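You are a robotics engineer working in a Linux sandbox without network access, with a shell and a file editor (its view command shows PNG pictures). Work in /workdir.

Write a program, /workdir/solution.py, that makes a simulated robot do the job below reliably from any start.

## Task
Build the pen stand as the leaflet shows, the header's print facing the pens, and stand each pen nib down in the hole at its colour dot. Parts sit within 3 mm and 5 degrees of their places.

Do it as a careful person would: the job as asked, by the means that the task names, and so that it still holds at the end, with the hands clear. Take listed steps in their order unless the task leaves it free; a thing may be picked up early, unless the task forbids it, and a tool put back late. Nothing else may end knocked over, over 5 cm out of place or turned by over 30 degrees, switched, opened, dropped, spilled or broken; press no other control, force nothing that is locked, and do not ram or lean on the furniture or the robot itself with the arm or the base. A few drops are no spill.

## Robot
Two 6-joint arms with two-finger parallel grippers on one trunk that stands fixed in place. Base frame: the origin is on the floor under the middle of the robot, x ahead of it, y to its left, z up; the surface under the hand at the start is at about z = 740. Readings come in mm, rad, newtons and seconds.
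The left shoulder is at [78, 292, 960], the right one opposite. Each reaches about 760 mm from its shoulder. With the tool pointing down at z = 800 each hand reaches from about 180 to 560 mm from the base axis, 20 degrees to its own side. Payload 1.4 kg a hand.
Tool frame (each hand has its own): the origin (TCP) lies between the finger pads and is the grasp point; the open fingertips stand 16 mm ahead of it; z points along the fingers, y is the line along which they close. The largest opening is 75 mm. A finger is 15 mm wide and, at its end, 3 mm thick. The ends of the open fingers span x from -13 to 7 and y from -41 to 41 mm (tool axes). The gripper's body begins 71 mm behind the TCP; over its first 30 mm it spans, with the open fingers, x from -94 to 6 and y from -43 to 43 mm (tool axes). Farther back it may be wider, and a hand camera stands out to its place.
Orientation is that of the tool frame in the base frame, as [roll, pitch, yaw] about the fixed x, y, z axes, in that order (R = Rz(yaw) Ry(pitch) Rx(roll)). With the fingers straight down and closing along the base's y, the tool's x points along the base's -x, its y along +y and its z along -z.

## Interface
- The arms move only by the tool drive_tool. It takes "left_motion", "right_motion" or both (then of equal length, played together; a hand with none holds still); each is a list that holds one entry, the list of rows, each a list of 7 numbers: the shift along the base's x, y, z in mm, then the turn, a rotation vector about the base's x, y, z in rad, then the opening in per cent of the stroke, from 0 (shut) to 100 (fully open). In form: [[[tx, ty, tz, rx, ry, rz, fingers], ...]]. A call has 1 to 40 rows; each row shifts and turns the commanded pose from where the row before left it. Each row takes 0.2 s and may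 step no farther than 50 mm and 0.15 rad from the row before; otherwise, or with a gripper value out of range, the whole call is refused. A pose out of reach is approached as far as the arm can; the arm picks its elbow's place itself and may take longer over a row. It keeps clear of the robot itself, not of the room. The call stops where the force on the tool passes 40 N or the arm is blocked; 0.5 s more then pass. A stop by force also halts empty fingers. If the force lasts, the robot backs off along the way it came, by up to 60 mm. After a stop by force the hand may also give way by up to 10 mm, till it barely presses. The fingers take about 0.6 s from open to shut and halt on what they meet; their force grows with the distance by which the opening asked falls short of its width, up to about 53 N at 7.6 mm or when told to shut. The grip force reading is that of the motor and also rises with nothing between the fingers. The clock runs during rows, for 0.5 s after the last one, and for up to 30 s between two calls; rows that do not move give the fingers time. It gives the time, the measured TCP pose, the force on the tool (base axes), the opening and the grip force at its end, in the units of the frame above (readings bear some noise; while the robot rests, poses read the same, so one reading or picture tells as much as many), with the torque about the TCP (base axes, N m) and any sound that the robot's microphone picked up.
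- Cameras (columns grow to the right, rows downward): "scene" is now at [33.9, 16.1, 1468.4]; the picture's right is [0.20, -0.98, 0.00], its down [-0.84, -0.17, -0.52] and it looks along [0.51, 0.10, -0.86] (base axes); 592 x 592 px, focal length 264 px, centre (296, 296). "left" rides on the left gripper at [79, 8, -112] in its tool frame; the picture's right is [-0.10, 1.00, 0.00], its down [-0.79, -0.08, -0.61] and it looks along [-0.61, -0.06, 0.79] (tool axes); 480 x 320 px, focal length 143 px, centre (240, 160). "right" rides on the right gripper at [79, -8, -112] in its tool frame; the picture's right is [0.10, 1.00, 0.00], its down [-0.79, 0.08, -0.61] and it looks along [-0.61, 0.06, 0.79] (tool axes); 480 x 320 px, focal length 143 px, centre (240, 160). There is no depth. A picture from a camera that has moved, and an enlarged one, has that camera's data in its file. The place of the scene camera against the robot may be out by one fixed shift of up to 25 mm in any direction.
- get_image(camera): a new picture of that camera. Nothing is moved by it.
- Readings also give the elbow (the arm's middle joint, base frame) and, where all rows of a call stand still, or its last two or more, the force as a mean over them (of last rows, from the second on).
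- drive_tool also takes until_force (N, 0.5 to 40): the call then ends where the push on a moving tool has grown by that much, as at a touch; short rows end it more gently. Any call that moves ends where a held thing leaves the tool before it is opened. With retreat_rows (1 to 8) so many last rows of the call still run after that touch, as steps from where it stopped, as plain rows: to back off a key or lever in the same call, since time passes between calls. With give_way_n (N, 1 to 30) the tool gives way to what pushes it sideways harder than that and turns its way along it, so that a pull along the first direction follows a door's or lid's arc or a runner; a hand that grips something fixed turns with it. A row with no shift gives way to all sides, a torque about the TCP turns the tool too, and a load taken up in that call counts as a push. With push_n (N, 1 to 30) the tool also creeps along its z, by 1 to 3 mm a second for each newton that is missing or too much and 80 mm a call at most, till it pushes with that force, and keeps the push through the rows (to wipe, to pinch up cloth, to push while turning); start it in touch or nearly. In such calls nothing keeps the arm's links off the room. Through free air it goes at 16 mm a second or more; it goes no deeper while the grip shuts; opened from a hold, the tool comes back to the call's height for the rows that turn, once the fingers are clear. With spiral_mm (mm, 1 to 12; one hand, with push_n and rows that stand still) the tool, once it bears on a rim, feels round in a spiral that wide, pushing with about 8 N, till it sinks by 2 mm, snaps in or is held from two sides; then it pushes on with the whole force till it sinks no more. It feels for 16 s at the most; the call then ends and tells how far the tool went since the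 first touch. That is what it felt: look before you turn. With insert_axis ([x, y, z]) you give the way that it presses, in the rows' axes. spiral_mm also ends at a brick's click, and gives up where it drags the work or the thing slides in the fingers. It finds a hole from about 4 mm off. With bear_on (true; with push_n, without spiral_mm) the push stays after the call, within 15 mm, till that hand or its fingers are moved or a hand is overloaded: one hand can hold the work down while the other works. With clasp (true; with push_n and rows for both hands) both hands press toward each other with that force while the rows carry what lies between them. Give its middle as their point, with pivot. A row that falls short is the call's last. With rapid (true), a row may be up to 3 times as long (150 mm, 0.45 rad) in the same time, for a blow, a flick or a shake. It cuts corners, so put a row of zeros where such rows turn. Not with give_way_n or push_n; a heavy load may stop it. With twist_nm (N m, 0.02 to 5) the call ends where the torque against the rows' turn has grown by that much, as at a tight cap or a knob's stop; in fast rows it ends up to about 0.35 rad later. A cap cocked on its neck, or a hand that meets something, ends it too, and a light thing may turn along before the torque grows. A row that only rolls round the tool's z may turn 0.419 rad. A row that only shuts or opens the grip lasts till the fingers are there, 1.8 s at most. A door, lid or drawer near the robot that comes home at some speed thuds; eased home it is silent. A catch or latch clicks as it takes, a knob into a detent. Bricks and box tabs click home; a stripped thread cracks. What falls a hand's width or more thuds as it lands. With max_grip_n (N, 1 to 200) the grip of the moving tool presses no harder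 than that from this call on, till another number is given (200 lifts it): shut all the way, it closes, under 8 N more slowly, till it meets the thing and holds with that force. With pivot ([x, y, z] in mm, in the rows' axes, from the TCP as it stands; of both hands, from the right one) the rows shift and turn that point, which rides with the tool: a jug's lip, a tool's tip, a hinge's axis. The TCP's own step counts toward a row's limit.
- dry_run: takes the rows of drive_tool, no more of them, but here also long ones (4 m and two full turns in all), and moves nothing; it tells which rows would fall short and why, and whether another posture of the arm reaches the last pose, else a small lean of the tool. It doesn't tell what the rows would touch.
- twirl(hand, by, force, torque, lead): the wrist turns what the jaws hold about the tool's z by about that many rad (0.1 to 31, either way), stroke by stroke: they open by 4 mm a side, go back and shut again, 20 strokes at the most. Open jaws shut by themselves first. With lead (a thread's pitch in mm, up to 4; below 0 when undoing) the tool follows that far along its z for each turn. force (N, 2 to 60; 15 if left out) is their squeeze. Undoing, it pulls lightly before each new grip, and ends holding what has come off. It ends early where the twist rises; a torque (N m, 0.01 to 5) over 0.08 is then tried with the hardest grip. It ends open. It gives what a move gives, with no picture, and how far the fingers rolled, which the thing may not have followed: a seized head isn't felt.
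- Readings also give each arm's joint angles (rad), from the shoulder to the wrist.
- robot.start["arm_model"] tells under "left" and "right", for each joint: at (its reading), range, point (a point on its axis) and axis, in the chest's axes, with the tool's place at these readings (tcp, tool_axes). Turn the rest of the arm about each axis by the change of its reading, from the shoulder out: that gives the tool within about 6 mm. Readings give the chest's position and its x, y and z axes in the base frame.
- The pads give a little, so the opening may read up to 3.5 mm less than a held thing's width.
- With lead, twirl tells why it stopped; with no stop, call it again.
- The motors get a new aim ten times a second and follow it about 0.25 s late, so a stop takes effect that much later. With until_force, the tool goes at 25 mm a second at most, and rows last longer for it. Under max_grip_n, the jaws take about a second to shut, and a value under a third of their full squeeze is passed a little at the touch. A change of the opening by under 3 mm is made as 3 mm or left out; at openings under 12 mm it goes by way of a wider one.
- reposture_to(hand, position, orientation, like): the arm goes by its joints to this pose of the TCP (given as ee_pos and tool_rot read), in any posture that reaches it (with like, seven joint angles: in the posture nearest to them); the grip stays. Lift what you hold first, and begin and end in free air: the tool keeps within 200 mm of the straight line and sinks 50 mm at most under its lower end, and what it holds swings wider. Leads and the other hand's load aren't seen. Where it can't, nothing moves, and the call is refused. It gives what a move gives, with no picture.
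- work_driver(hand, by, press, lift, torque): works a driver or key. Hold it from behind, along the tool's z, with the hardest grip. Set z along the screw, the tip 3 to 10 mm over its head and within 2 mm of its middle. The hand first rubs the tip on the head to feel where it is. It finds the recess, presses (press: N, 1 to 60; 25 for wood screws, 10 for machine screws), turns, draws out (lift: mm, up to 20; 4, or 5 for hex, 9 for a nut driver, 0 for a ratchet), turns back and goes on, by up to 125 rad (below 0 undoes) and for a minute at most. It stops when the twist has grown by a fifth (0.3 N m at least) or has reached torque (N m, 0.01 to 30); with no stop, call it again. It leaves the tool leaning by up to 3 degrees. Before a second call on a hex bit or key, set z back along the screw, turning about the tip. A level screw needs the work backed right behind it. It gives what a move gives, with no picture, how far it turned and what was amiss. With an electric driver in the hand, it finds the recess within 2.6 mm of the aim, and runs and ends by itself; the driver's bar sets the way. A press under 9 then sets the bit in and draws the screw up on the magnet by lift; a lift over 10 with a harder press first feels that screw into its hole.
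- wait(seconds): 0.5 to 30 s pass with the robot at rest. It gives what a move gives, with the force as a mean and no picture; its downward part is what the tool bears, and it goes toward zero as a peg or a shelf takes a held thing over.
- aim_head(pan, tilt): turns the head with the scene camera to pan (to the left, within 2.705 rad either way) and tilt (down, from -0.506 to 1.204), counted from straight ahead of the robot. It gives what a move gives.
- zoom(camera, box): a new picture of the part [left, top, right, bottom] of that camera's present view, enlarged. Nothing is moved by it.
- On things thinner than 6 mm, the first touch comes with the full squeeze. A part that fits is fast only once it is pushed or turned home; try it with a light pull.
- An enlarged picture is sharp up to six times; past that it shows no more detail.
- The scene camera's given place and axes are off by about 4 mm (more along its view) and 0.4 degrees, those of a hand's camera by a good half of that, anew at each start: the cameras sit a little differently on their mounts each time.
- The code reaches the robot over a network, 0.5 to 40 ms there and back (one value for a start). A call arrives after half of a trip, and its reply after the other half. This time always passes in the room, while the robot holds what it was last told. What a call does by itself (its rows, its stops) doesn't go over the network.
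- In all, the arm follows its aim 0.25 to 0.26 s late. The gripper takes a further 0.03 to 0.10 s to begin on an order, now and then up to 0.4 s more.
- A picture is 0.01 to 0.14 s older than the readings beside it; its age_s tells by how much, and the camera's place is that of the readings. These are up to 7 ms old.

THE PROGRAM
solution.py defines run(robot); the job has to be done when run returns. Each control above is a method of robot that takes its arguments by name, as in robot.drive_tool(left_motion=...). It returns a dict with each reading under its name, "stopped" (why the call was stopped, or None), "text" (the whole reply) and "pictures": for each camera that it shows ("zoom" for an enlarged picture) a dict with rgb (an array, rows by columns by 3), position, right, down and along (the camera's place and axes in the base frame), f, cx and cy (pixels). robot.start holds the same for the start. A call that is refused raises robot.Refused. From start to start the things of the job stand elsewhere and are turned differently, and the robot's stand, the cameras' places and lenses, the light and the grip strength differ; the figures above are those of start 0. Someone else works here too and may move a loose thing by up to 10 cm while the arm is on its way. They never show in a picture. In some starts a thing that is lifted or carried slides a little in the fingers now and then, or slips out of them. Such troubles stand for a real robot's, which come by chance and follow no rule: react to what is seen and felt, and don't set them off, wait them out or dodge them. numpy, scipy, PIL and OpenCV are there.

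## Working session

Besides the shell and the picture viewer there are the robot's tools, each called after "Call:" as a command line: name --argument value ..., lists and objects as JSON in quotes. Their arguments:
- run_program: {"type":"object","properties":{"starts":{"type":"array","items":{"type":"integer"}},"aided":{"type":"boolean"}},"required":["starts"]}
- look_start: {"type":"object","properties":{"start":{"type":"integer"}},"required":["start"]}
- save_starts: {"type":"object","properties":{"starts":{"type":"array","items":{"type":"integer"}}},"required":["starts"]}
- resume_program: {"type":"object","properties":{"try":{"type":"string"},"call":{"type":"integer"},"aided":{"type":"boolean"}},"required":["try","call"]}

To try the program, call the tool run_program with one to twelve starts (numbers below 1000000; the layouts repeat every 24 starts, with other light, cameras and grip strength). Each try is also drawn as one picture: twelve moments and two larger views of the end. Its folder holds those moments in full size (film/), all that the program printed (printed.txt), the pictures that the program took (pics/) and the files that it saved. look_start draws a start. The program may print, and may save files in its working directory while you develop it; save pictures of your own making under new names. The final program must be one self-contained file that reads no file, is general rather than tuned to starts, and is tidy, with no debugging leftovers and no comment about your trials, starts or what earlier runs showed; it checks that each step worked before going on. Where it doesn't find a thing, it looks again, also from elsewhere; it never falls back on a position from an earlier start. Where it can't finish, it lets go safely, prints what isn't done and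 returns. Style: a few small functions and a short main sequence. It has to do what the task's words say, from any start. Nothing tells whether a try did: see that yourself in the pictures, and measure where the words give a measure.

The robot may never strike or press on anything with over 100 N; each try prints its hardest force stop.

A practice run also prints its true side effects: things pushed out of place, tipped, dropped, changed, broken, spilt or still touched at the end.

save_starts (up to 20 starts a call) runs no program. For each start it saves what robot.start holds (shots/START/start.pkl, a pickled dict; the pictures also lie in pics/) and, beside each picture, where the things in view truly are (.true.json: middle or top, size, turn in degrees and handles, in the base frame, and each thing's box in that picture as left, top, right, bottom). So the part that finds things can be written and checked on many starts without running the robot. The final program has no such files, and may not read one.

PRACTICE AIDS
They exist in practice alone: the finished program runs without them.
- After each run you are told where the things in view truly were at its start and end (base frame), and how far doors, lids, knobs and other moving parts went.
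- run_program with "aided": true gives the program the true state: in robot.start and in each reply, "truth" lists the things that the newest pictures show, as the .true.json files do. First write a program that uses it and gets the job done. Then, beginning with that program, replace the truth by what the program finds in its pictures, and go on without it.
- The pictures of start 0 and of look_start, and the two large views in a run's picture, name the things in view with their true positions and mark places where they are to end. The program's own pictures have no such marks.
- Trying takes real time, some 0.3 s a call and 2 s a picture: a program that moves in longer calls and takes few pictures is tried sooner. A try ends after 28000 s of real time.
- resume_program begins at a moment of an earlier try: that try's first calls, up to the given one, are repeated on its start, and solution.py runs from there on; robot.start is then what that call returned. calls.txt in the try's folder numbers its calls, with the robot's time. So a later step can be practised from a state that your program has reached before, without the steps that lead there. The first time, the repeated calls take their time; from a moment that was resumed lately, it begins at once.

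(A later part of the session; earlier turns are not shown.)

Call:
run_program --starts '[17,2,3,4,5,6,7,9,10,11,13,15]' --aided true

```text
start 17: the program ran to its end; ended at 950 s after 451 calls; force stops 0; side effects: none; picture: runs/032_start17/film.png
truly, at the start (base frame, mm): pen stand base middle [441.0, -82.0, 751.0], turned 164.0 degrees; side panel middle [272.0, 164.0, 809.0], turned -14.0 degrees; side panel middle [325.0, 149.0, 809.0], turned 166.0 degrees; header board middle [390.0, 142.0, 871.0], turned -104.0 degrees; step block middle [222.0, -152.0, 763.0], turned -86.0 degrees; three-hole plate middle [319.0, -393.0, 757.0], turned -96.0 degrees; two-hole plate middle [240.0, -384.0, 757.0], turned -96.0 degrees; stick pen middle [517.0, -281.0, 820.0], turned -115.0 degrees; stick pen middle [500.0, -319.0, 820.0], turned -115.0 degrees; stick pen middle [482.0, -357.0, 820.0], turned -115.0 degrees; stick pen middle [465.0, -395.0, 820.0], turned -115.0 degrees; stick pen middle [447.0, -434.0, 820.0], turned -115.0 degrees; slotted block middle [332.0, 157.0, 753.0], turned -104.0 degrees; plate rest middle [279.0, -388.0, 747.0], turned -96.0 degrees; pen block middle [483.0, -356.0, 760.0], turned -115.0 degrees
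truly, at the end (base frame, mm): pen stand base middle [424.0, -92.0, 751.0], turned -83.0 degrees; side panel middle [425.0, -173.0, 805.0], turned -83.0 degrees; side panel middle [405.0, -14.0, 805.0], turned -83.0 degrees; header board middle [480.0, -85.0, 867.0], turned -83.0 degrees; step block middle [442.0, -91.0, 779.0], turned -83.0 degrees; three-hole plate middle [386.0, -97.0, 815.0], turned -83.0 degrees; two-hole plate middle [329.0, -173.0, 763.0], turned -81.0 degrees; stick pen middle [517.0, -281.0, 820.0], turned -115.0 degrees; stick pen middle [500.0, -319.0, 820.0], turned -115.0 degrees; stick pen middle [482.0, -357.0, 820.0], turned -115.0 degrees; stick pen middle [465.0, -395.0, 820.0], turned -115.0 degrees; stick pen middle [447.0, -434.0, 820.0], turned -115.0 degrees; plate rest middle [279.0, -388.0, 747.0], turned -96.0 degrees; short ruler middle [303.0, 753.0, 842.0], turned 84.0 degrees; long ruler middle [408.0, 737.0, 867.0], turned -96.0 degrees; pen block middle [483.0, -356.0, 760.0], turned -115.0 degrees
Taking stock, as the right hand stopped: row 7 (row 7: the arm would meet the other arm; short by 8.0 mm and 0.0 rad).
Taking stock, as test drop.
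Taking stock, as no hand can take the back plate to its place.
Taking stock, as no hand can take the back plate to its place.
Taking stock, as no hand can take the back plate to its place.
Taking stock, as the back plate is not to be seen.
Taking stock, as no hand can take the back plate to its place.
Taking stock, as no hand can take the back plate to its place.
Not done: back plate, pen, pen, pen, pen, pen

start 2: the program ran to its end; ended at 1203 s after 719 calls; force stops 0; side effects: none; picture: runs/032_start2/film.png
truly, at the start (base frame, mm): pen stand base middle [412.0, -5.0, 751.0], turned -180.0 degrees; side panel middle [302.0, 327.0, 809.0], turned -3.0 degrees; side panel middle [357.0, 322.0, 809.0], turned 177.0 degrees; header board middle [423.0, 327.0, 871.0], turned -93.0 degrees; step block middle [344.0, 173.0, 763.0], turned -3.0 degrees; three-hole plate middle [389.0, -247.0, 757.0], turned -108.0 degrees; two-hole plate middle [313.0, -222.0, 757.0], turned -108.0 degrees; stick pen middle [504.0, -161.0, 820.0], turned -92.0 degrees; stick pen middle [502.0, -203.0, 820.0], turned -92.0 degrees; stick pen middle [500.0, -245.0, 820.0], turned -92.0 degrees; stick pen middle [498.0, -287.0, 820.0], turned -92.0 degrees; stick pen middle [497.0, -329.0, 820.0], turned -92.0 degrees; slotted block middle [362.0, 331.0, 753.0], turned -93.0 degrees; plate rest middle [351.0, -234.0, 747.0], turned -108.0 degrees; pen block middle [500.0, -243.0, 760.0], turned -92.0 degrees
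truly, at the end (base frame, mm): pen stand base middle [412.0, 28.0, 751.0], turned -83.0 degrees; side panel middle [412.0, -53.0, 805.0], turned -83.0 degrees; side panel middle [394.0, 106.0, 805.0], turned -83.0 degrees; header board middle [467.0, 34.0, 867.0], turned -83.0 degrees; step block middle [429.0, 29.0, 779.0], turned -83.0 degrees; three-hole plate middle [373.0, 23.0, 815.0], turned 96.0 degrees; two-hole plate middle [429.0, 30.0, 857.0], turned -84.0 degrees; stick pen middle [426.0, 60.0, 858.0], turned -53.0 degrees; stick pen middle [378.0, -22.0, 818.0], turned -68.0 degrees; stick pen middle [369.0, 69.0, 818.0], turned -53.0 degrees; stick pen middle [433.0, 0.0, 858.0], turned 50.0 degrees; stick pen middle [373.0, 23.0, 818.0], turned -38.0 degrees; slotted block middle [363.0, 331.0, 753.0], turned -74.0 degrees; plate rest middle [351.0, -234.0, 747.0], turned -108.0 degrees
Taking stock, as test drop.
Taking stock, as test drop.
The pen stand is built and filled.

start 3: the program ran to its end; ended at 1060 s after 596 calls; force stops 0; side effects: none; picture: runs/032_start3/film.png
truly, at the start (base frame, mm): pen stand base middle [496.0, 68.0, 751.0], turned 180.0 degrees; side panel middle [301.0, 269.0, 809.0], turned 9.0 degrees; side panel middle [356.0, 275.0, 809.0], turned -171.0 degrees; header board middle [419.0, 294.0, 871.0], turned -81.0 degrees; step block middle [335.0, -100.0, 763.0], turned -179.0 degrees; three-hole plate middle [392.0, -257.0, 757.0], turned -79.0 degrees; two-hole plate middle [314.0, -272.0, 757.0], turned -79.0 degrees; stick pen middle [553.0, -204.0, 820.0], turned -103.0 degrees; stick pen middle [544.0, -245.0, 820.0], turned -103.0 degrees; stick pen middle [534.0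, -286.0, 820.0], turned -103.0 degrees; stick pen middle [524.0, -327.0, 820.0], turned -103.0 degrees; stick pen middle [514.0, -368.0, 820.0], turned -103.0 degrees; plate rest middle [353.0, -264.0, 747.0], turned -79.0 degrees; slotted block middle [360.0, 285.0, 753.0], turned -81.0 degrees; pen block middle [534.0, -284.0, 760.0], turned -103.0 degrees
truly, at the end (base frame, mm): pen stand base middle [469.0, 39.0, 751.0], turned -84.0 degrees; side panel middle [469.0, -41.0, 805.0], turned -83.0 degrees; side panel middle [451.0, 118.0, 805.0], turned -84.0 degrees; header board middle [525.0, 45.0, 867.0], turned -84.0 degrees; step block middle [487.0, 41.0, 779.0], turned 97.0 degrees; three-hole plate middle [432.0, 35.0, 815.0], turned -83.0 degrees; two-hole plate middle [488.0, 41.0, 857.0], turned 97.0 degrees; stick pen middle [485.0, 71.0, 858.0], turned -69.0 degrees; stick pen middle [543.0, -245.0, 820.0], turned -104.0 degrees; stick pen middle [533.0, -286.0, 820.0], turned -104.0 degrees; stick pen middle [526.0, -322.0, 820.0], turned -115.0 degrees; stick pen middle [514.0, -368.0, 820.0], turned -104.0 degrees; slotted block middle [359.0, 291.0, 753.0], turned -81.0 degrees; plate rest middle [353.0, -264.0, 747.0], turned -79.0 degrees
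truly, parts that move: light switch rocker turns from -7 (shut) to 7 (open) degrees: 7 at the start, 7 to 7 on the way, 7 at the end
Taking stock, as test drop.
Taking stock, as test drop.
Taking stock, as the pen is not to be seen.
Taking stock, as the pen is not where it was.
Taking stock, as the pen is not where it was.
Taking stock, as the pen is not where it was.
Taking stock, as the pen is not where it was.
Taking stock, as the pen is not where it was.
Not done: pen, pen, pen, pen

start 4: the program ran to its end; ended at 1213 s after 707 calls; force stops 0; side effects: none; picture: runs/032_start4/film.png
truly, at the start (base frame, mm): pen stand base middle [504.0, -13.0, 751.0], turned 77.0 degrees; side panel middle [406.0, 282.0, 809.0], turned 20.0 degrees; side panel middle [459.0, 298.0, 809.0], turned -160.0 degrees; header board middle [518.0, 329.0, 871.0], turned -70.0 degrees; step block middle [334.0, 91.0, 763.0], turned 94.0 degrees; three-hole plate middle [400.0, -233.0, 757.0], turned -88.0 degrees; two-hole plate middle [320.0, -236.0, 757.0], turned -88.0 degrees; stick pen middle [490.0, -204.0, 820.0], turned -92.0 degrees; stick pen middle [489.0, -246.0, 820.0], turned -92.0 degrees; stick pen middle [488.0, -288.0, 820.0], turned -92.0 degrees; stick pen middle [486.0, -330.0, 820.0], turned -92.0 degrees; stick pen middle [485.0, -372.0, 820.0], turned -92.0 degrees; plate rest middle [360.0, -234.0, 747.0], turned -88.0 degrees; pen block middle [487.0, -286.0, 760.0], turned -92.0 degrees; slotted block middle [461.0, 308.0, 753.0], turned -70.0 degrees
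truly, at the end (base frame, mm): pen stand base middle [449.0, 73.0, 751.0], turned -94.0 degrees; side panel middle [434.0, -6.0, 805.0], turned -94.0 degrees; side panel middle [445.0, 154.0, 805.0], turned -94.0 degrees; header board middle [505.0, 70.0, 867.0], turned -94.0 degrees; step block middle [467.0, 72.0, 779.0], turned 86.0 degrees; three-hole plate middle [411.0, 76.0, 815.0], turned -94.0 degrees; two-hole plate middle [467.0, 72.0, 857.0], turned -94.0 degrees; stick pen middle [469.0, 102.0, 858.0], turned -33.0 degrees; stick pen middle [408.0, 31.0, 818.0], turned -49.0 degrees; stick pen middle [413.0, 123.0, 818.0], turned -34.0 degrees; stick pen middle [465.0, 42.0, 858.0], turned -49.0 degrees; stick pen middle [411.0, 76.0, 818.0], turned -34.0 degrees; plate rest middle [360.0, -235.0, 747.0], turned -88.0 degrees; slotted block middle [463.0, 307.0, 753.0], turned -52.0 degrees; pen block middle [486.0, -287.0, 760.0], turned -92.0 degrees; short ruler middle [353.0, 853.0, 842.0], turned 84.0 degrees
Taking stock, as test drop.
Taking stock, as the left hand stopped: stopped in row 7 (left hand): the held thing left the tool; the commanded pose is now the measured one.
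The pen stand is built and filled.

start 5: the program ran to its end; ended at 987 s after 588 calls; force stops 0; side effects: none; picture: runs/032_start5/film.png
truly, at the start (base frame, mm): pen stand base middle [487.0, -47.0, 751.0], turned -70.0 degrees; side panel middle [424.0, 179.0, 809.0], turned 33.0 degrees; side panel middle [472.0, 207.0, 809.0], turned -147.0 degrees; header board middle [522.0, 251.0, 871.0], turned -57.0 degrees; step block middle [303.0, -5.0, 763.0], turned 140.0 degrees; three-hole plate middle [397.0, -358.0, 757.0], turned -87.0 degrees; two-hole plate middle [318.0, -363.0, 757.0], turned -87.0 degrees; stick pen middle [569.0, -309.0, 820.0], turned -104.0 degrees; stick pen middle [559.0, -349.0, 820.0], turned -104.0 degrees; stick pen middle [548.0, -390.0, 820.0], turned -104.0 degrees; stick pen middle [538.0, -431.0, 820.0], turned -104.0 degrees; stick pen middle [528.0, -472.0, 820.0], turned -104.0 degrees; plate rest middle [357.0, -361.0, 747.0], turned -87.0 degrees; pen block middle [549.0, -388.0, 760.0], turned -104.0 degrees; slotted block middle [471.0, 218.0, 753.0], turned -57.0 degrees; leaflet middle [730.0, -174.0, 873.0], turned -89.0 degrees
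truly, at the end (base frame, mm): pen stand base middle [324.0, -38.0, 751.0], turned -75.0 degrees; side panel middle [336.0, -118.0, 805.0], turned -75.0 degrees; side panel middle [295.0, 37.0, 805.0], turned -75.0 degrees; header board middle [378.0, -24.0, 867.0], turned -75.0 degrees; step block middle [342.0, -34.0, 779.0], turned 105.0 degrees; three-hole plate middle [288.0, -48.0, 815.0], turned -75.0 degrees; two-hole plate middle [342.0, -34.0, 857.0], turned -75.0 degrees; stick pen middle [335.0, -6.0, 858.0], turned -60.0 degrees; stick pen middle [559.0, -349.0, 820.0], turned -104.0 degrees; stick pen middle [549.0, -390.0, 820.0], turned -104.0 degrees; stick pen middle [760.0, -465.0, 746.0], turned -176.0 degrees; stick pen middle [528.0, -474.0, 820.0], turned -105.0 degrees; plate rest middle [357.0, -361.0, 747.0], turned -87.0 degrees; long ruler middle [458.0, 737.0, 867.0], turned -96.0 degrees
Taking stock, as test drop.
Taking stock, as test drop.
Taking stock, as the pen is not to be seen.
Taking stock, as the pen is not to be seen.
Taking stock, as the pen is not to be seen.
Taking stock, as the pen is not to be seen.
Taking stock, as the pen is not to be seen.
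Taking stock, as the pen is not to be seen.
Not done: pen, pen, pen, pen

start 6: the program ran to its end; ended at 1203 s after 686 calls; force stops 0; side effects: none; picture: runs/032_start6/film.png
truly, at the start (base frame, mm): pen stand base middle [290.0, 200.0, 751.0], turned 1.0 degrees; side panel middle [268.0, 411.0, 809.0], turned 5.0 degrees; side panel middle [323.0, 413.0, 809.0], turned -175.0 degrees; header board middle [387.0, 427.0, 871.0], turned -85.0 degrees; step block middle [376.0, 44.0, 763.0], turned 70.0 degrees; three-hole plate middle [356.0, -139.0, 757.0], turned -88.0 degrees; two-hole plate middle [276.0, -142.0, 757.0], turned -88.0 degrees; stick pen middle [476.0, -85.0, 820.0], turned -89.0 degrees; stick pen middle [477.0, -127.0, 820.0], turned -89.0 degrees; stick pen middle [477.0, -169.0, 820.0], turned -89.0 degrees; stick pen middle [478.0, -211.0, 820.0], turned -89.0 degrees; stick pen middle [479.0, -253.0, 820.0], turned -89.0 degrees; slotted block middle [327.0, 423.0, 753.0], turned -85.0 degrees; plate rest middle [316.0, -141.0, 747.0], turned -88.0 degrees; pen block middle [477.0, -168.0, 760.0], turned -89.0 degrees
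truly, at the end (base frame, mm): pen stand base middle [411.0, 144.0, 751.0], turned -93.0 degrees; side panel middle [398.0, 65.0, 805.0], turned -93.0 degrees; side panel middle [406.0, 225.0, 805.0], turned -93.0 degrees; header board middle [467.0, 141.0, 867.0], turned -93.0 degrees; step block middle [429.0, 143.0, 779.0], turned -93.0 degrees; three-hole plate middle [373.0, 147.0, 815.0], turned -93.0 degrees; two-hole plate middle [429.0, 143.0, 857.0], turned -93.0 degrees; stick pen middle [431.0, 174.0, 858.0], turned -63.0 degrees; stick pen middle [370.0, 101.0, 818.0], turned -48.0 degrees; stick pen middle [374.0, 193.0, 818.0], turned -48.0 degrees; stick pen middle [427.0, 113.0, 858.0], turned 173.0 degrees; stick pen middle [373.0, 147.0, 818.0], turned -33.0 degrees; slotted block middle [327.0, 420.0, 753.0], turned -104.0 degrees
Taking stock, as the step block is not where it was.
Taking stock, as test drop.
Taking stock, as test drop.
The pen stand is built and filled.

start 7: the program ran to its end; ended at 492 s after 307 calls; force stops 0; side effects: stand header is still touched; picture: runs/032_start7/film.png
truly, at the start (base frame, mm): pen stand base middle [462.0, 41.0, 751.0], turned 82.0 degrees; side panel middle [455.0, 262.0, 809.0], turned 8.0 degrees; side panel middle [510.0, 267.0, 809.0], turned -172.0 degrees; header board middle [574.0, 285.0, 871.0], turned -82.0 degrees; step block middle [304.0, -26.0, 763.0], turned -73.0 degrees; three-hole plate middle [415.0, -290.0, 757.0], turned -76.0 degrees; two-hole plate middle [337.0, -309.0, 757.0], turned -76.0 degrees; stick pen middle [528.0, -174.0, 820.0], turned -94.0 degrees; stick pen middle [525.0, -216.0, 820.0], turned -94.0 degrees; stick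 pen middle [522.0, -258.0, 820.0], turned -94.0 degrees; stick pen middle [520.0, -300.0, 820.0], turned -94.0 degrees; stick pen middle [517.0, -342.0, 820.0], turned -94.0 degrees; plate rest middle [376.0, -300.0, 747.0], turned -76.0 degrees; slotted block middle [514.0, 277.0, 753.0], turned -82.0 degrees; pen block middle [522.0, -256.0, 760.0], turned -94.0 degrees
truly, at the end (base frame, mm): pen stand base middle [427.0, 25.0, 751.0], turned -84.0 degrees; side panel middle [426.0, -56.0, 805.0], turned -84.0 degrees; side panel middle [410.0, 103.0, 805.0], turned -84.0 degrees; header board middle [583.0, 275.0, 886.0], turned -63.0 degrees; step block middle [445.0, 27.0, 779.0], turned -84.0 degrees; three-hole plate middle [415.0, -290.0, 757.0], turned -76.0 degrees; two-hole plate middle [337.0, -309.0, 757.0], turned -76.0 degrees; stick pen middle [528.0, -174.0, 820.0], turned -94.0 degrees; stick pen middle [525.0, -216.0, 820.0], turned -94.0 degrees; stick pen middle [522.0, -258.0, 820.0], turned -94.0 degrees; stick pen middle [520.0, -300.0, 820.0], turned -94.0 degrees; stick pen middle [517.0, -342.0, 820.0], turned -94.0 degrees; slotted block middle [516.0, 277.0, 753.0], turned -63.0 degrees; plate rest middle [376.0, -300.0, 747.0], turned -76.0 degrees; leaflet middle [733.0, -51.0, 873.0], turned -92.0 degrees
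Taking stock, as test drop.
Taking stock, as the left hand stopped: stopped in row 10 (left hand): the held thing left the tool; the commanded pose is now the measured one.
Taking stock, as the left hand cannot reach there.
Taking stock, as the left hand finds no free way.
Taking stock, as the left hand finds no free way.
Taking stock, as the left hand finds no free way.
Taking stock, as the left hand finds no free way.
Taking stock, as the left hand finds no free way.
Taking stock, as the left hand finds no free way.
Not done: header, front plate, back plate, pen, pen, pen, pen, pen

start 9: the program ran to its end; ended at 653 s after 265 calls; force stops 0; side effects: none; picture: runs/032_start9/film.png
truly, at the start (base frame, mm): pen stand base middle [506.0, 41.0, 751.0], turned -116.0 degrees; side panel middle [402.0, 345.0, 809.0], turned 10.0 degrees; side panel middle [457.0, 352.0, 809.0], turned -170.0 degrees; header board middle [520.0, 372.0, 871.0], turned -80.0 degrees; step block middle [315.0, 142.0, 763.0], turned -12.0 degrees; three-hole plate middle [399.0, -250.0, 757.0], turned -97.0 degrees; two-hole plate middle [320.0, -240.0, 757.0], turned -97.0 degrees; stick pen middle [521.0, -139.0, 820.0], turned -100.0 degrees; stick pen middle [514.0, -180.0, 820.0], turned -100.0 degrees; stick pen middle [507.0, -221.0, 820.0], turned -100.0 degrees; stick pen middle [500.0, -263.0, 820.0], turned -100.0 degrees; stick pen middle [493.0, -304.0, 820.0], turned -100.0 degrees; plate rest middle [359.0, -245.0, 747.0], turned -97.0 degrees; slotted block middle [460.0, 362.0, 753.0], turned -80.0 degrees; pen block middle [507.0, -220.0, 760.0], turned -100.0 degrees
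truly, at the end (base frame, mm): pen stand base middle [483.0, 76.0, 751.0], turned -84.0 degrees; side panel middle [482.0, -5.0, 805.0], turned -84.0 degrees; side panel middle [465.0, 155.0, 805.0], turned -84.0 degrees; header board middle [520.0, 372.0, 871.0], turned -80.0 degrees; step block middle [453.0, 93.0, 783.0], turned -1.0 degrees; three-hole plate middle [399.0, -250.0, 757.0], turned -97.0 degrees; two-hole plate middle [320.0, -240.0, 757.0], turned -97.0 degrees; stick pen middle [521.0, -139.0, 820.0], turned -100.0 degrees; stick pen middle [514.0, -180.0, 820.0], turned -100.0 degrees; stick pen middle [507.0, -221.0, 820.0], turned -100.0 degrees; stick pen middle [500.0, -263.0, 820.0], turned -100.0 degrees; stick pen middle [493.0, -304.0, 820.0], turned -100.0 degrees; plate rest middle [359.0, -245.0, 747.0], turned -97.0 degrees; slotted block middle [460.0, 362.0, 753.0], turned -80.0 degrees
Taking stock, as test drop.
Taking stock, as no hand can take the step block to its place.
Taking stock, as no hand can take the step block to its place.
Taking stock, as no hand can take the step block to its place.
Taking stock, as no hand can take the step block to its place.
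Taking stock, as the fingers missed the step block.
Taking stock, as the right hand stopped: row 2 (row 2: the arm would meet the robot's body; short by 4.0 mm and 0.017 rad).
Not done: step block, header, front plate, back plate, pen, pen, pen, pen, pen

start 10: the program ran to its end; ended at 1222 s after 732 calls; force stops 0; side effects: none; picture: runs/032_start10/film.png
truly, at the start (base frame, mm): pen stand base middle [418.0, -4.0, 751.0], turned -158.0 degrees; side panel middle [289.0, 284.0, 809.0], turned -16.0 degrees; side panel middle [341.0, 267.0, 809.0], turned 164.0 degrees; header board middle [406.0, 257.0, 871.0], turned -106.0 degrees; step block middle [239.0, -42.0, 763.0], turned 113.0 degrees; three-hole plate middle [354.0, -290.0, 757.0], turned -99.0 degrees; two-hole plate middle [275.0, -277.0, 757.0], turned -99.0 degrees; stick pen middle [457.0, -267.0, 820.0], turned -74.0 degrees; stick pen middle [469.0, -308.0, 820.0], turned -74.0 degrees; stick pen middle [480.0, -348.0, 820.0], turned -74.0 degrees; stick pen middle [492.0, -389.0, 820.0], turned -74.0 degrees; stick pen middle [503.0, -429.0, 820.0], turned -74.0 degrees; slotted block middle [348.0, 274.0, 753.0], turned -106.0 degrees; plate rest middle [315.0, -284.0, 747.0], turned -99.0 degrees; pen block middle [480.0, -347.0, 760.0], turned -74.0 degrees
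truly, at the end (base frame, mm): pen stand base middle [418.0, -2.0, 751.0], turned -84.0 degrees; side panel middle [417.0, -82.0, 805.0], turned -84.0 degrees; side panel middle [401.0, 77.0, 805.0], turned -84.0 degrees; header board middle [474.0, 4.0, 867.0], turned -84.0 degrees; step block middle [436.0, 0.0, 779.0], turned 96.0 degrees; three-hole plate middle [380.0, -5.0, 815.0], turned -84.0 degrees; two-hole plate middle [436.0, 0.0, 857.0], turned -84.0 degrees; stick pen middle [432.0, 30.0, 858.0], turned -24.0 degrees; stick pen middle [384.0, -50.0, 818.0], turned -39.0 degrees; stick pen middle [376.0, 41.0, 818.0], turned -24.0 degrees; stick pen middle [439.0, -30.0, 858.0], turned -24.0 degrees; stick pen middle [380.0, -4.0, 818.0], turned -9.0 degrees; plate rest middle [315.0, -284.0, 747.0], turned -99.0 degrees; slotted block middle [348.0, 274.0, 753.0], turned -107.0 degrees; short ruler middle [303.0, 803.0, 842.0], turned 84.0 degrees; long ruler middle [408.0, 787.0, 867.0], turned -96.0 degrees
Taking stock, as it found no way there; nothing moved.
Taking stock, as test drop.
Taking stock, as test drop.
Taking stock, as test drop.
The pen stand is built and filled.

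start 11: the program ran to its end; ended at 1228 s after 699 calls; force stops 0; side effects: none; picture: runs/032_start11/film.png
truly, at the start (base frame, mm): pen stand base middle [366.0, 75.0, 751.0], turned -21.0 degrees; side panel middle [279.0, 358.0, 809.0], turned 1.0 degrees; side panel middle [334.0, 357.0, 809.0], turned -179.0 degrees; header board middle [399.0, 367.0, 871.0], turned -89.0 degrees; step block middle [530.0, 47.0, 763.0], turned -94.0 degrees; three-hole plate middle [341.0, -184.0, 757.0], turned -95.0 degrees; two-hole plate middle [261.0, -177.0, 757.0], turned -95.0 degrees; stick pen middle [469.0, -120.0, 820.0], turned -78.0 degrees; stick pen middle [477.0, -161.0, 820.0], turned -78.0 degrees; stick pen middle [486.0, -202.0, 820.0], turned -78.0 degrees; stick pen middle [494.0, -243.0, 820.0], turned -78.0 degrees; stick pen middle [503.0, -284.0, 820.0], turned -78.0 degrees; slotted block middle [338.0, 366.0, 753.0], turned -89.0 degrees; plate rest middle [301.0, -181.0, 747.0], turned -95.0 degrees; pen block middle [485.0, -201.0, 760.0], turned -78.0 degrees; leaflet middle [698.0, 176.0, 873.0], turned -84.0 degrees
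truly, at the end (base frame, mm): pen stand base middle [383.0, 112.0, 751.0], turned -85.0 degrees; side panel middle [381.0, 31.0, 805.0], turned -85.0 degrees; side panel middle [367.0, 190.0, 805.0], turned -85.0 degrees; header board middle [439.0, 117.0, 867.0], turned -85.0 degrees; step block middle [401.0, 113.0, 779.0], turned 95.0 degrees; three-hole plate middle [345.0, 108.0, 815.0], turned -85.0 degrees; two-hole plate middle [401.0, 113.0, 857.0], turned -85.0 degrees; stick pen middle [398.0, 143.0, 858.0], turned -55.0 degrees; stick pen middle [350.0, 62.0, 818.0], turned -39.0 degrees; stick pen middle [341.0, 154.0, 818.0], turned -25.0 degrees; stick pen middle [403.0, 83.0, 858.0], turned -25.0 degrees; stick pen middle [345.0, 107.0, 818.0], turned -57.0 degrees; slotted block middle [338.0, 365.0, 753.0], turned -90.0 degrees; plate rest middle [301.0, -181.0, 747.0], turned -95.0 degrees
Taking stock, as test drop.
Taking stock, as test drop.
The pen stand is built and filled.

start 13: the program ran to its end; ended at 634 s after 279 calls; force stops 0; side effects: stand step on the floor; picture: runs/032_start13/film.png
truly, at the start (base frame, mm): pen stand base middle [451.0, -35.0, 751.0], turned -169.0 degrees; side panel middle [409.0, 201.0, 809.0], turned 23.0 degrees; side panel middle [461.0, 221.0, 809.0], turned -157.0 degrees; header board middle [518.0, 254.0, 871.0], turned -67.0 degrees; step block middle [275.0, -34.0, 763.0], turned 111.0 degrees; three-hole plate middle [372.0, -259.0, 757.0], turned -99.0 degrees; two-hole plate middle [293.0, -246.0, 757.0], turned -99.0 degrees; stick pen middle [509.0, -263.0, 820.0], turned -69.0 degrees; stick pen middle [524.0, -302.0, 820.0], turned -69.0 degrees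; stick pen middle [539.0, -341.0, 820.0], turned -69.0 degrees; stick pen middle [555.0, -380.0, 820.0], turned -69.0 degrees; stick pen middle [570.0, -419.0, 820.0], turned -69.0 degrees; slotted block middle [462.0, 231.0, 753.0], turned -67.0 degrees; plate rest middle [332.0, -253.0, 747.0], turned -99.0 degrees; pen block middle [538.0, -339.0, 760.0], turned -69.0 degrees
truly, at the end (base frame, mm): pen stand base middle [405.0, -19.0, 751.0], turned -75.0 degrees; side panel middle [417.0, -98.0, 805.0], turned -75.0 degrees; side panel middle [376.0, 56.0, 805.0], turned -75.0 degrees; header board middle [518.0, 254.0, 871.0], turned -67.0 degrees; step block middle [854.0, 56.0, 21.0], turned 25.0 degrees; three-hole plate middle [372.0, -259.0, 757.0], turned -99.0 degrees; two-hole plate middle [293.0, -246.0, 757.0], turned -99.0 degrees; stick pen middle [509.0, -263.0, 820.0], turned -69.0 degrees; stick pen middle [524.0, -302.0, 820.0], turned -69.0 degrees; stick pen middle [539.0, -341.0, 820.0], turned -69.0 degrees; stick pen middle [555.0, -380.0, 820.0], turned -69.0 degrees; stick pen middle [570.0, -419.0, 820.0], turned -69.0 degrees; plate rest middle [332.0, -253.0, 747.0], turned -99.0 degrees; short ruler middle [353.0, 803.0, 842.0], turned 84.0 degrees; long ruler middle [458.0, 787.0, 867.0], turned -96.0 degrees; slotted block middle [462.0, 231.0, 753.0], turned -67.0 degrees
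Taking stock, as test drop.
Taking stock, as the step block is not to be seen.
Taking stock, as the step block is not to be seen.
Taking stock, as the step block is not to be seen.
Taking stock, as the step block is not to be seen.
Taking stock, as no hand can take the step block to its place.
Taking stock, as no hand can take the step block to its place.
Not done: step block, header, front plate, back plate, pen, pen, pen, pen, pen

start 15: the program ran to its end; ended at 1559 s after 832 calls; force stops 0; side effects: none; picture: runs/032_start15/film.png
truly, at the start (base frame, mm): pen stand base middle [468.0, 96.0, 751.0], turned -25.0 degrees; side panel middle [317.0, 393.0, 809.0], turned -8.0 degrees; side panel middle [372.0, 384.0, 809.0], turned 172.0 degrees; header board middle [438.0, 384.0, 871.0], turned -98.0 degrees; step block middle [288.0, 52.0, 763.0], turned 85.0 degrees; three-hole plate middle [404.0, -126.0, 757.0], turned -87.0 degrees; two-hole plate middle [324.0, -129.0, 757.0], turned -87.0 degrees; stick pen middle [528.0, -70.0, 820.0], turned -102.0 degrees; stick pen middle [520.0, -111.0, 820.0], turned -102.0 degrees; stick pen middle [511.0, -153.0, 820.0], turned -102.0 degrees; stick pen middle [502.0, -194.0, 820.0], turned -102.0 degrees; stick pen middle [493.0, -235.0, 820.0], turned -102.0 degrees; slotted block middle [378.0, 392.0, 753.0], turned -98.0 degrees; plate rest middle [364.0, -127.0, 747.0], turned -87.0 degrees; pen block middle [511.0, -151.0, 760.0], turned -102.0 degrees
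truly, at the end (base frame, mm): pen stand base middle [473.0, 133.0, 751.0], turned -84.0 degrees; side panel middle [473.0, 53.0, 805.0], turned -84.0 degrees; side panel middle [456.0, 212.0, 805.0], turned -84.0 degrees; header board middle [529.0, 139.0, 867.0], turned -84.0 degrees; step block middle [491.0, 135.0, 779.0], turned -84.0 degrees; three-hole plate middle [436.0, 130.0, 815.0], turned -84.0 degrees; two-hole plate middle [492.0, 135.0, 857.0], turned -84.0 degrees; stick pen middle [489.0, 165.0, 858.0], turned -85.0 degrees; stick pen middle [520.0, -108.0, 820.0], turned -99.0 degrees; stick pen middle [432.0, 176.0, 818.0], turned -70.0 degrees; stick pen middle [495.0, 105.0, 858.0], turned -69.0 degrees; stick pen middle [503.0, -226.0, 820.0], turned -110.0 degrees; slotted block middle [377.0, 387.0, 753.0], turned -98.0 degrees
truly, parts that move: light switch rocker turns from -7 (shut) to 7 (open) degrees: 7 at the start, 7 to 7 on the way, 7 at the end
Taking stock, as test drop.
Taking stock, as the left hand stopped: stopped in row 8 (left hand): the held thing left the tool; the commanded pose is now the measured one.
Taking stock, as no hand can take the step block to its place.
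Taking stock, as no hand can take the step block to its place.
Taking stock, as no hand can take the step block to its place.
Taking stock, as test drop.
Taking stock, as test drop.
Taking stock, as the pen is not to be seen.
Taking stock, as the pen is not where it was.
Taking stock, as the pen is not where it was.
Taking stock, as the pen is not where it was.
Taking stock, as the pen is not where it was.
Taking stock, as the pen is not where it was.
Not done: pen, pen
```

```bash
cd /workdir && grep -n "PICK header" runs/032_start7/log.txt && awk '/PICK header/{f=1} f' runs/032_start7/log.txt | head -60; tail -30 runs/032_start7/calls.txt | cut -c1-220
```

```text
271:PICK header left 0.22 [ 30.   0. 222.   0. 120.   0.] (np.int64(53), np.int64(53))
PICK header left 0.22 [ 30.   0. 222.   0. 120.   0.] (np.int64(53), np.int64(53))
   route left 2 22 20 25
  look 53 header:79/92 rack:98/80 all 89/92 z 1.7
    settle left [ 1.25 -1.29  0.02  0.11 -0.12 -0.3 ] 1.8 [0. 0. 0. 0. 0. 0.]
  look 54 header:89/88 rack:76/80 all 89/88 z 2.1
    settle left [ 1.52 -0.22 -0.07  0.04  0.03 -0.02] 1.5 [0. 0. 0. 0. 0. 0.]
    settle left [-1.51  0.44 -0.57  0.01 -0.07  0.08] 1.7 [ 0.07  0.08 -0.36  0.11  0.02  0.15]
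    settle left [ 0.35  0.89 -0.84 -0.15  0.15 -0.01] 1.3 [ 0.07 -0.03 -0.02 -0.1   0.05  0.17]
   at grasp [ 0.35  0.89 -0.84 -0.15  0.15 -0.01]
   width header 2.2
    settle left [ 0.89  0.27 -0.94 -0.21  0.52  0.01] 1.4 [ 0.09 -0.07  0.09 -0.17  0.    0.18]
  look 55 header:29/32 all 29/32 z 2.2
   SUSPECTS ['header', 'left hand']
  look 56 header:71/80 all 71/80 z 3.0
   in hand [11.01  0.11  1.54 -0.49 -9.92  0.59] 2.2
TROUBLE the left hand cannot reach there call 283
   route right 1 30 60 60
TROUBLE the left hand finds no free way call 286
   route right 1 30 60 60
TROUBLE the left hand finds no free way call 289
   route right 1 30 60 60
TROUBLE the left hand finds no free way call 292
   route right 1 30 60 60
TROUBLE the left hand finds no free way call 295
   route right 1 30 60 60
TROUBLE the left hand finds no free way call 298
   route right 1 30 60 60
TROUBLE the left hand finds no free way call 302
278 453.0 s drive_tool
279 455.3 s drive_tool
280 456.8 s drive_tool
281 460.2 s drive_tool
282 460.2 s zoom
283 460.2 s zoom
284 461.6 s drive_tool
285 462.7 s drive_tool
286 464.1 s drive_tool
287 465.2 s drive_tool
288 466.3 s drive_tool
289 467.7 s drive_tool
290 468.8 s drive_tool
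291 469.9 s drive_tool
292 471.3 s drive_tool
293 472.4 s drive_tool
294 473.6 s drive_tool
295 474.9 s drive_tool
296 476.0 s drive_tool
297 477.1 s drive_tool
298 478.5 s drive_tool
299 479.6 s drive_tool
300 482.8 s drive_tool
301 483.9 s drive_tool
302 485.2 s drive_tool
303 486.8 s drive_tool
304 487.9 s drive_tool
305 489.2 s drive_tool
306 490.4 s drive_tool
307 491.5 s drive_tool
```

View /workdir/runs/032_start7/film.png

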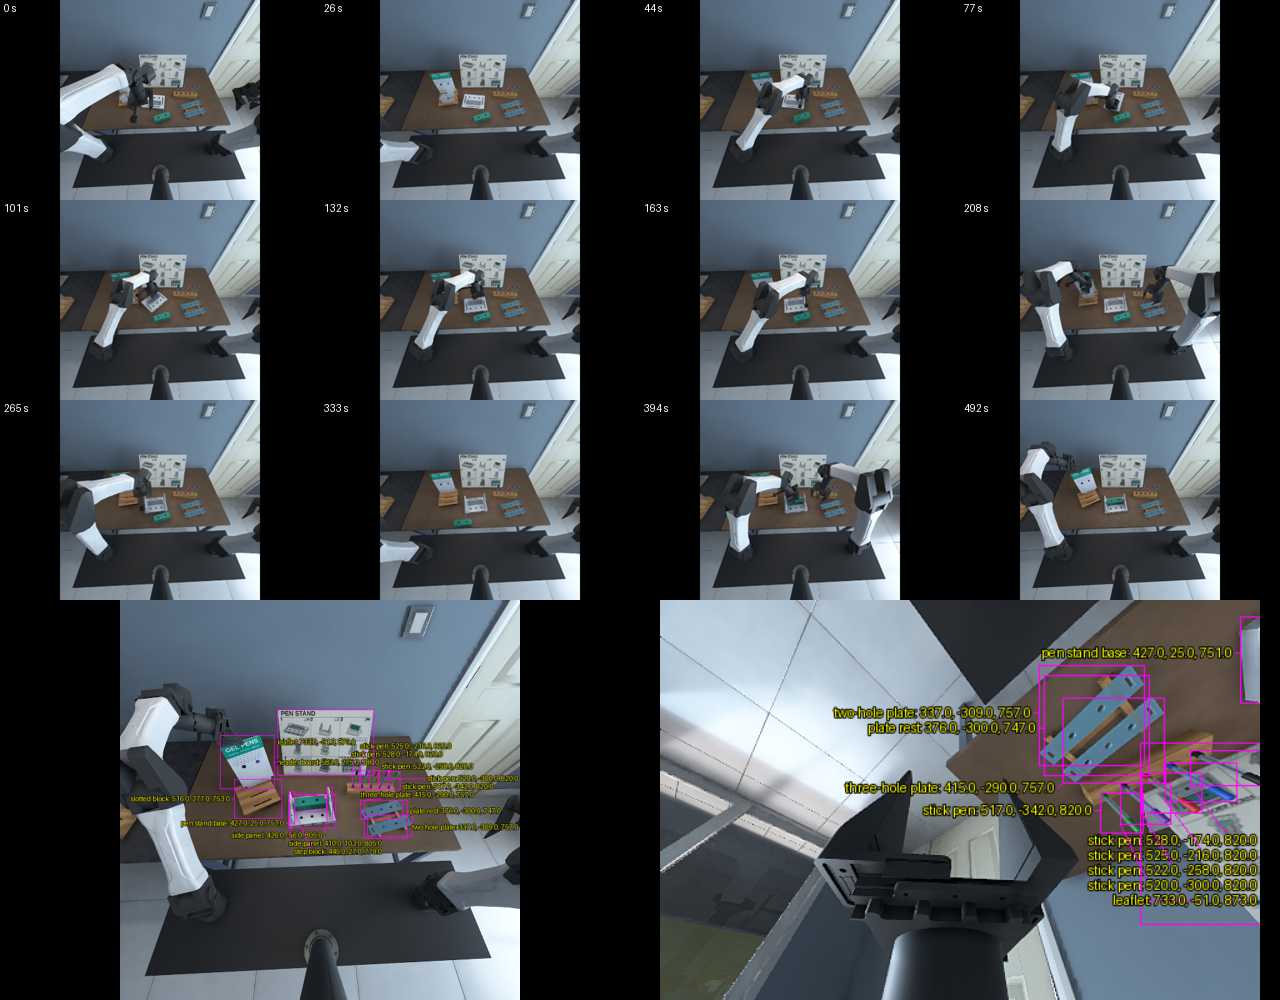

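```bash
cd /workdir && awk '/SABOTAGE pen/{f=1} f' runs/032_start3/log.txt | cut -c1-200 | head -50; echo ======; awk '/SABOTAGE pen/{n++} n>=2' runs/032_start15/log.txt | cut -c1-200 | head -30; echo =====; grep -n -B12 "found no way" runs/032_start10/log.txt | cut -c1-200; echo ====;  grep -n -B12 "meet the other" runs/032_start17/log.txt | cut -c1-200
```

```text
SABOTAGE pen [ 517.36 -322.22  800.41    1.06    2.52 -133.54]
TROUBLE test drop call 439
   route left 1 30 42 51
   route right 2 30 36 56
find pen scene [[52.43, 0.67], [42.46, 0.66], [36.42, 0.51], [28.84, 0.32]] [ 513.53 -328.45  776.49   23.57   96.16  -20.11]
find pen scene [[-1.0, 0.45], [-1.0, 0.45], [-21.87, 0.18]] [ 515.58 -329.44  779.1    24.37   97.54  -20.4 ]
   ends [12344, 12537]
   route left 1 45 52 60
find pen left [[93.69, 0.82], [36.16, 0.66], [31.78, 0.37], [25.12, 0.32]] [ 570.97 -408.74  780.47   45.74   82.21  -45.05]
find pen left [[9.83, 0.36], [7.87, 0.37], [7.87, 0.37]] [ 647.62 -534.51  766.4   -84.08   46.68   97.29]
   ends [2218, 2666]
   route left 1 30 60 51
   route right 1 45 56 60
find pen right [[85.67, 0.74], [61.9, 0.62], [59.42, 0.52], [40.43, 0.49]] [ 571.85 -337.58  753.99   11.67   94.93  -10.54]
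find pen right [[52.93, 0.68], [52.93, 0.68], [35.56, 0.48]] [ 574.21 -339.14  751.67   10.53   93.51   -9.59]
   ends [9492, 9939]
   route right 1 30 60 56
  look 85 base:98 rights:93 leftsi:93 stepbl:95 header:80 frontp:98 backpl:97 pen:86 all 93 z 1.4
   review right side panel 0.93
   review left side panel 0.93
   review step block 0.96
   review header 0.8
   review front plate 0.99
   review back plate 0.97
   review pen 0.87
  look 86 rack:94 all 94 z 0.0
  look 87 plater:87 all 87 z 0.4
  look 88 penblo:96 pen:85 pen:89 pen:80 all 89 z 2.0
   review pen 0.86
   review pen 0.89
   review pen 0.8
   watch 36 [np.float64(1.179), np.float64(1.183), np.float64(1.289)] False
   route right 1 22 57 60
  look 89 base:99/82 rights:97/80 leftsi:96/80 stepbl:97/80 header:98/96 frontp:97/80 backpl:98/93 pen:86/85 pen:15/5 all 87/68 z 2.7
   SUSPECTS ['pen']
  look 90 base:99/82 rights:97/80 leftsi:96/80 stepbl:97/80 header:98/96 frontp:97/80 backpl:98/93 pen:86/85 pen:16/5 all 87/68 z 2.5
   route right 1 30 60 56
find pen scene [[37.85, 0.51], [23.4, 0.29], [16.31, 0.28], [15.96, 0.29]] [ 644.15 -398.96  775.12 -110.61   29.09  110.8 ]
find pen scene [[-17.94, 0.4], [-55.0, 0.0], [-55.0, 0.0]] [ 513.69 -327.21  783.13   24.99   96.85  -21.14]
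   ends [12226, 10775]
   route left 1 45 52 60
find pen left [[37.55, 0.37], [37.41, 0.37], [34.71, 0.36], [32.97, 0.38]] [659.5   89.01 744.58 -62.45  72.36  63.43]
find pen left [[8.86, 0.28], [7.91, 0.28], [7.91, 0.28]] [684.3  234.73 747.95  75.91  66.38 -74.23]
   ends [2952, 2994]
   route left 1 30 60 51
   route right 1 45 57 60
find pen right [[17.4, 0.29], [17.1, 0.3], [16.52, 0.3], [13.97, 0.27]] [410.49 196.25 782.75 -79.98  71.86  70.18]
TROUBLE the pen is not to be seen call 470
   route right 1 30 60 56
find pen scene [[52.87, 0.71], [28.6, 0.43], [19.98, 0.33], [18.85, 0.27]] [ 532.42 -332.92  744.7    24.58   90.79  -23.25]
======
=====
119-  look 26 base:97/97/99 rights:96/93/93 leftsi:78/84/91 all 92/94/96 z 1.1
120-   part off 19 [-0.03  0.28  0.03  0.05  0.15 -0.2 ] in hand [ 0.51 -0.31  1.25 -0.08 -2.18  0.01]
121-    lower (0, 0, 0) [-0.4   0.22 -0.92 -0.12 -0.05  0.22] 1.0
122-  look 27 base:97/97/99 rights:96/93/95 leftsi:76/89/90 all 92/95/96 z 1.1
123-   part off 0 [-0.    0.19 -0.54 -0.06 -0.   -0.01] in hand [ 0.62 -0.29  0.89 -0.1  -2.15  0.02]
124-  look 28 leftsi:72/90/91 base:97/97/99 rights:96/93/93 all 90/95/96 z 1.6
125-SEATED left side panel [ 0.    0.15 -0.27  0.    0.11  0.02]
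126-CHECKPOINT 154 t 233.3
127-PICK step block left 0.25 [  0.   0.  32.   0. 160.   0.] (np.int64(92), np.int64(92))
128-   route right 1 30 60 58
129-   route left 2 22 35 3
130-  look 29 stepbl:96/87 all 96/87 z 1.5
131:TROUBLE it found no way there; nothing moved call 160
====
352-PICK step block right 0.25 [  0.   0.  32.   0. 160.   0.] (np.int64(92), np.int64(92))
353-   route right 2 22 60 16
354-  look 34 stepbl:94/96 all 94/96 z 0.5
355-    settle right [0.84 0.87 0.93 0.12 0.09 0.08] 1.5 [0. 0. 0. 0. 0. 0.]
356-  look 35 stepbl:95/96 all 95/96 z 0.5
357-    settle right [ 0.15 -0.86  0.88  0.22  0.22  0.17] 1.3 [0. 0. 0. 0. 0. 0.]
358-   at grasp [ 0.15 -0.86  0.88  0.22  0.22  0.17]
359-   width step block 41.7
360-    settle right [ 3.13  2.21  2.48 -0.21  0.53  0.15] 4.7 [0. 0. 0. 0. 0. 0.]
361-    settle right [ 0.72  0.89 -0.64 -0.17  0.12  0.16] 1.4 [-0.1  -0.39 -0.42  0.4  -0.26 -0.11]
362-  look 36 stepbl:95/98 all 95/98 z 0.9
363-   in hand [-0.08  0.14 -0.87  0.03 -0.24 -0.1 ] 41.7
364:TROUBLE the right hand stopped: row 7 (row 7: the arm would meet the other arm; short by 8.0 mm and 0.0 rad) call 199
```

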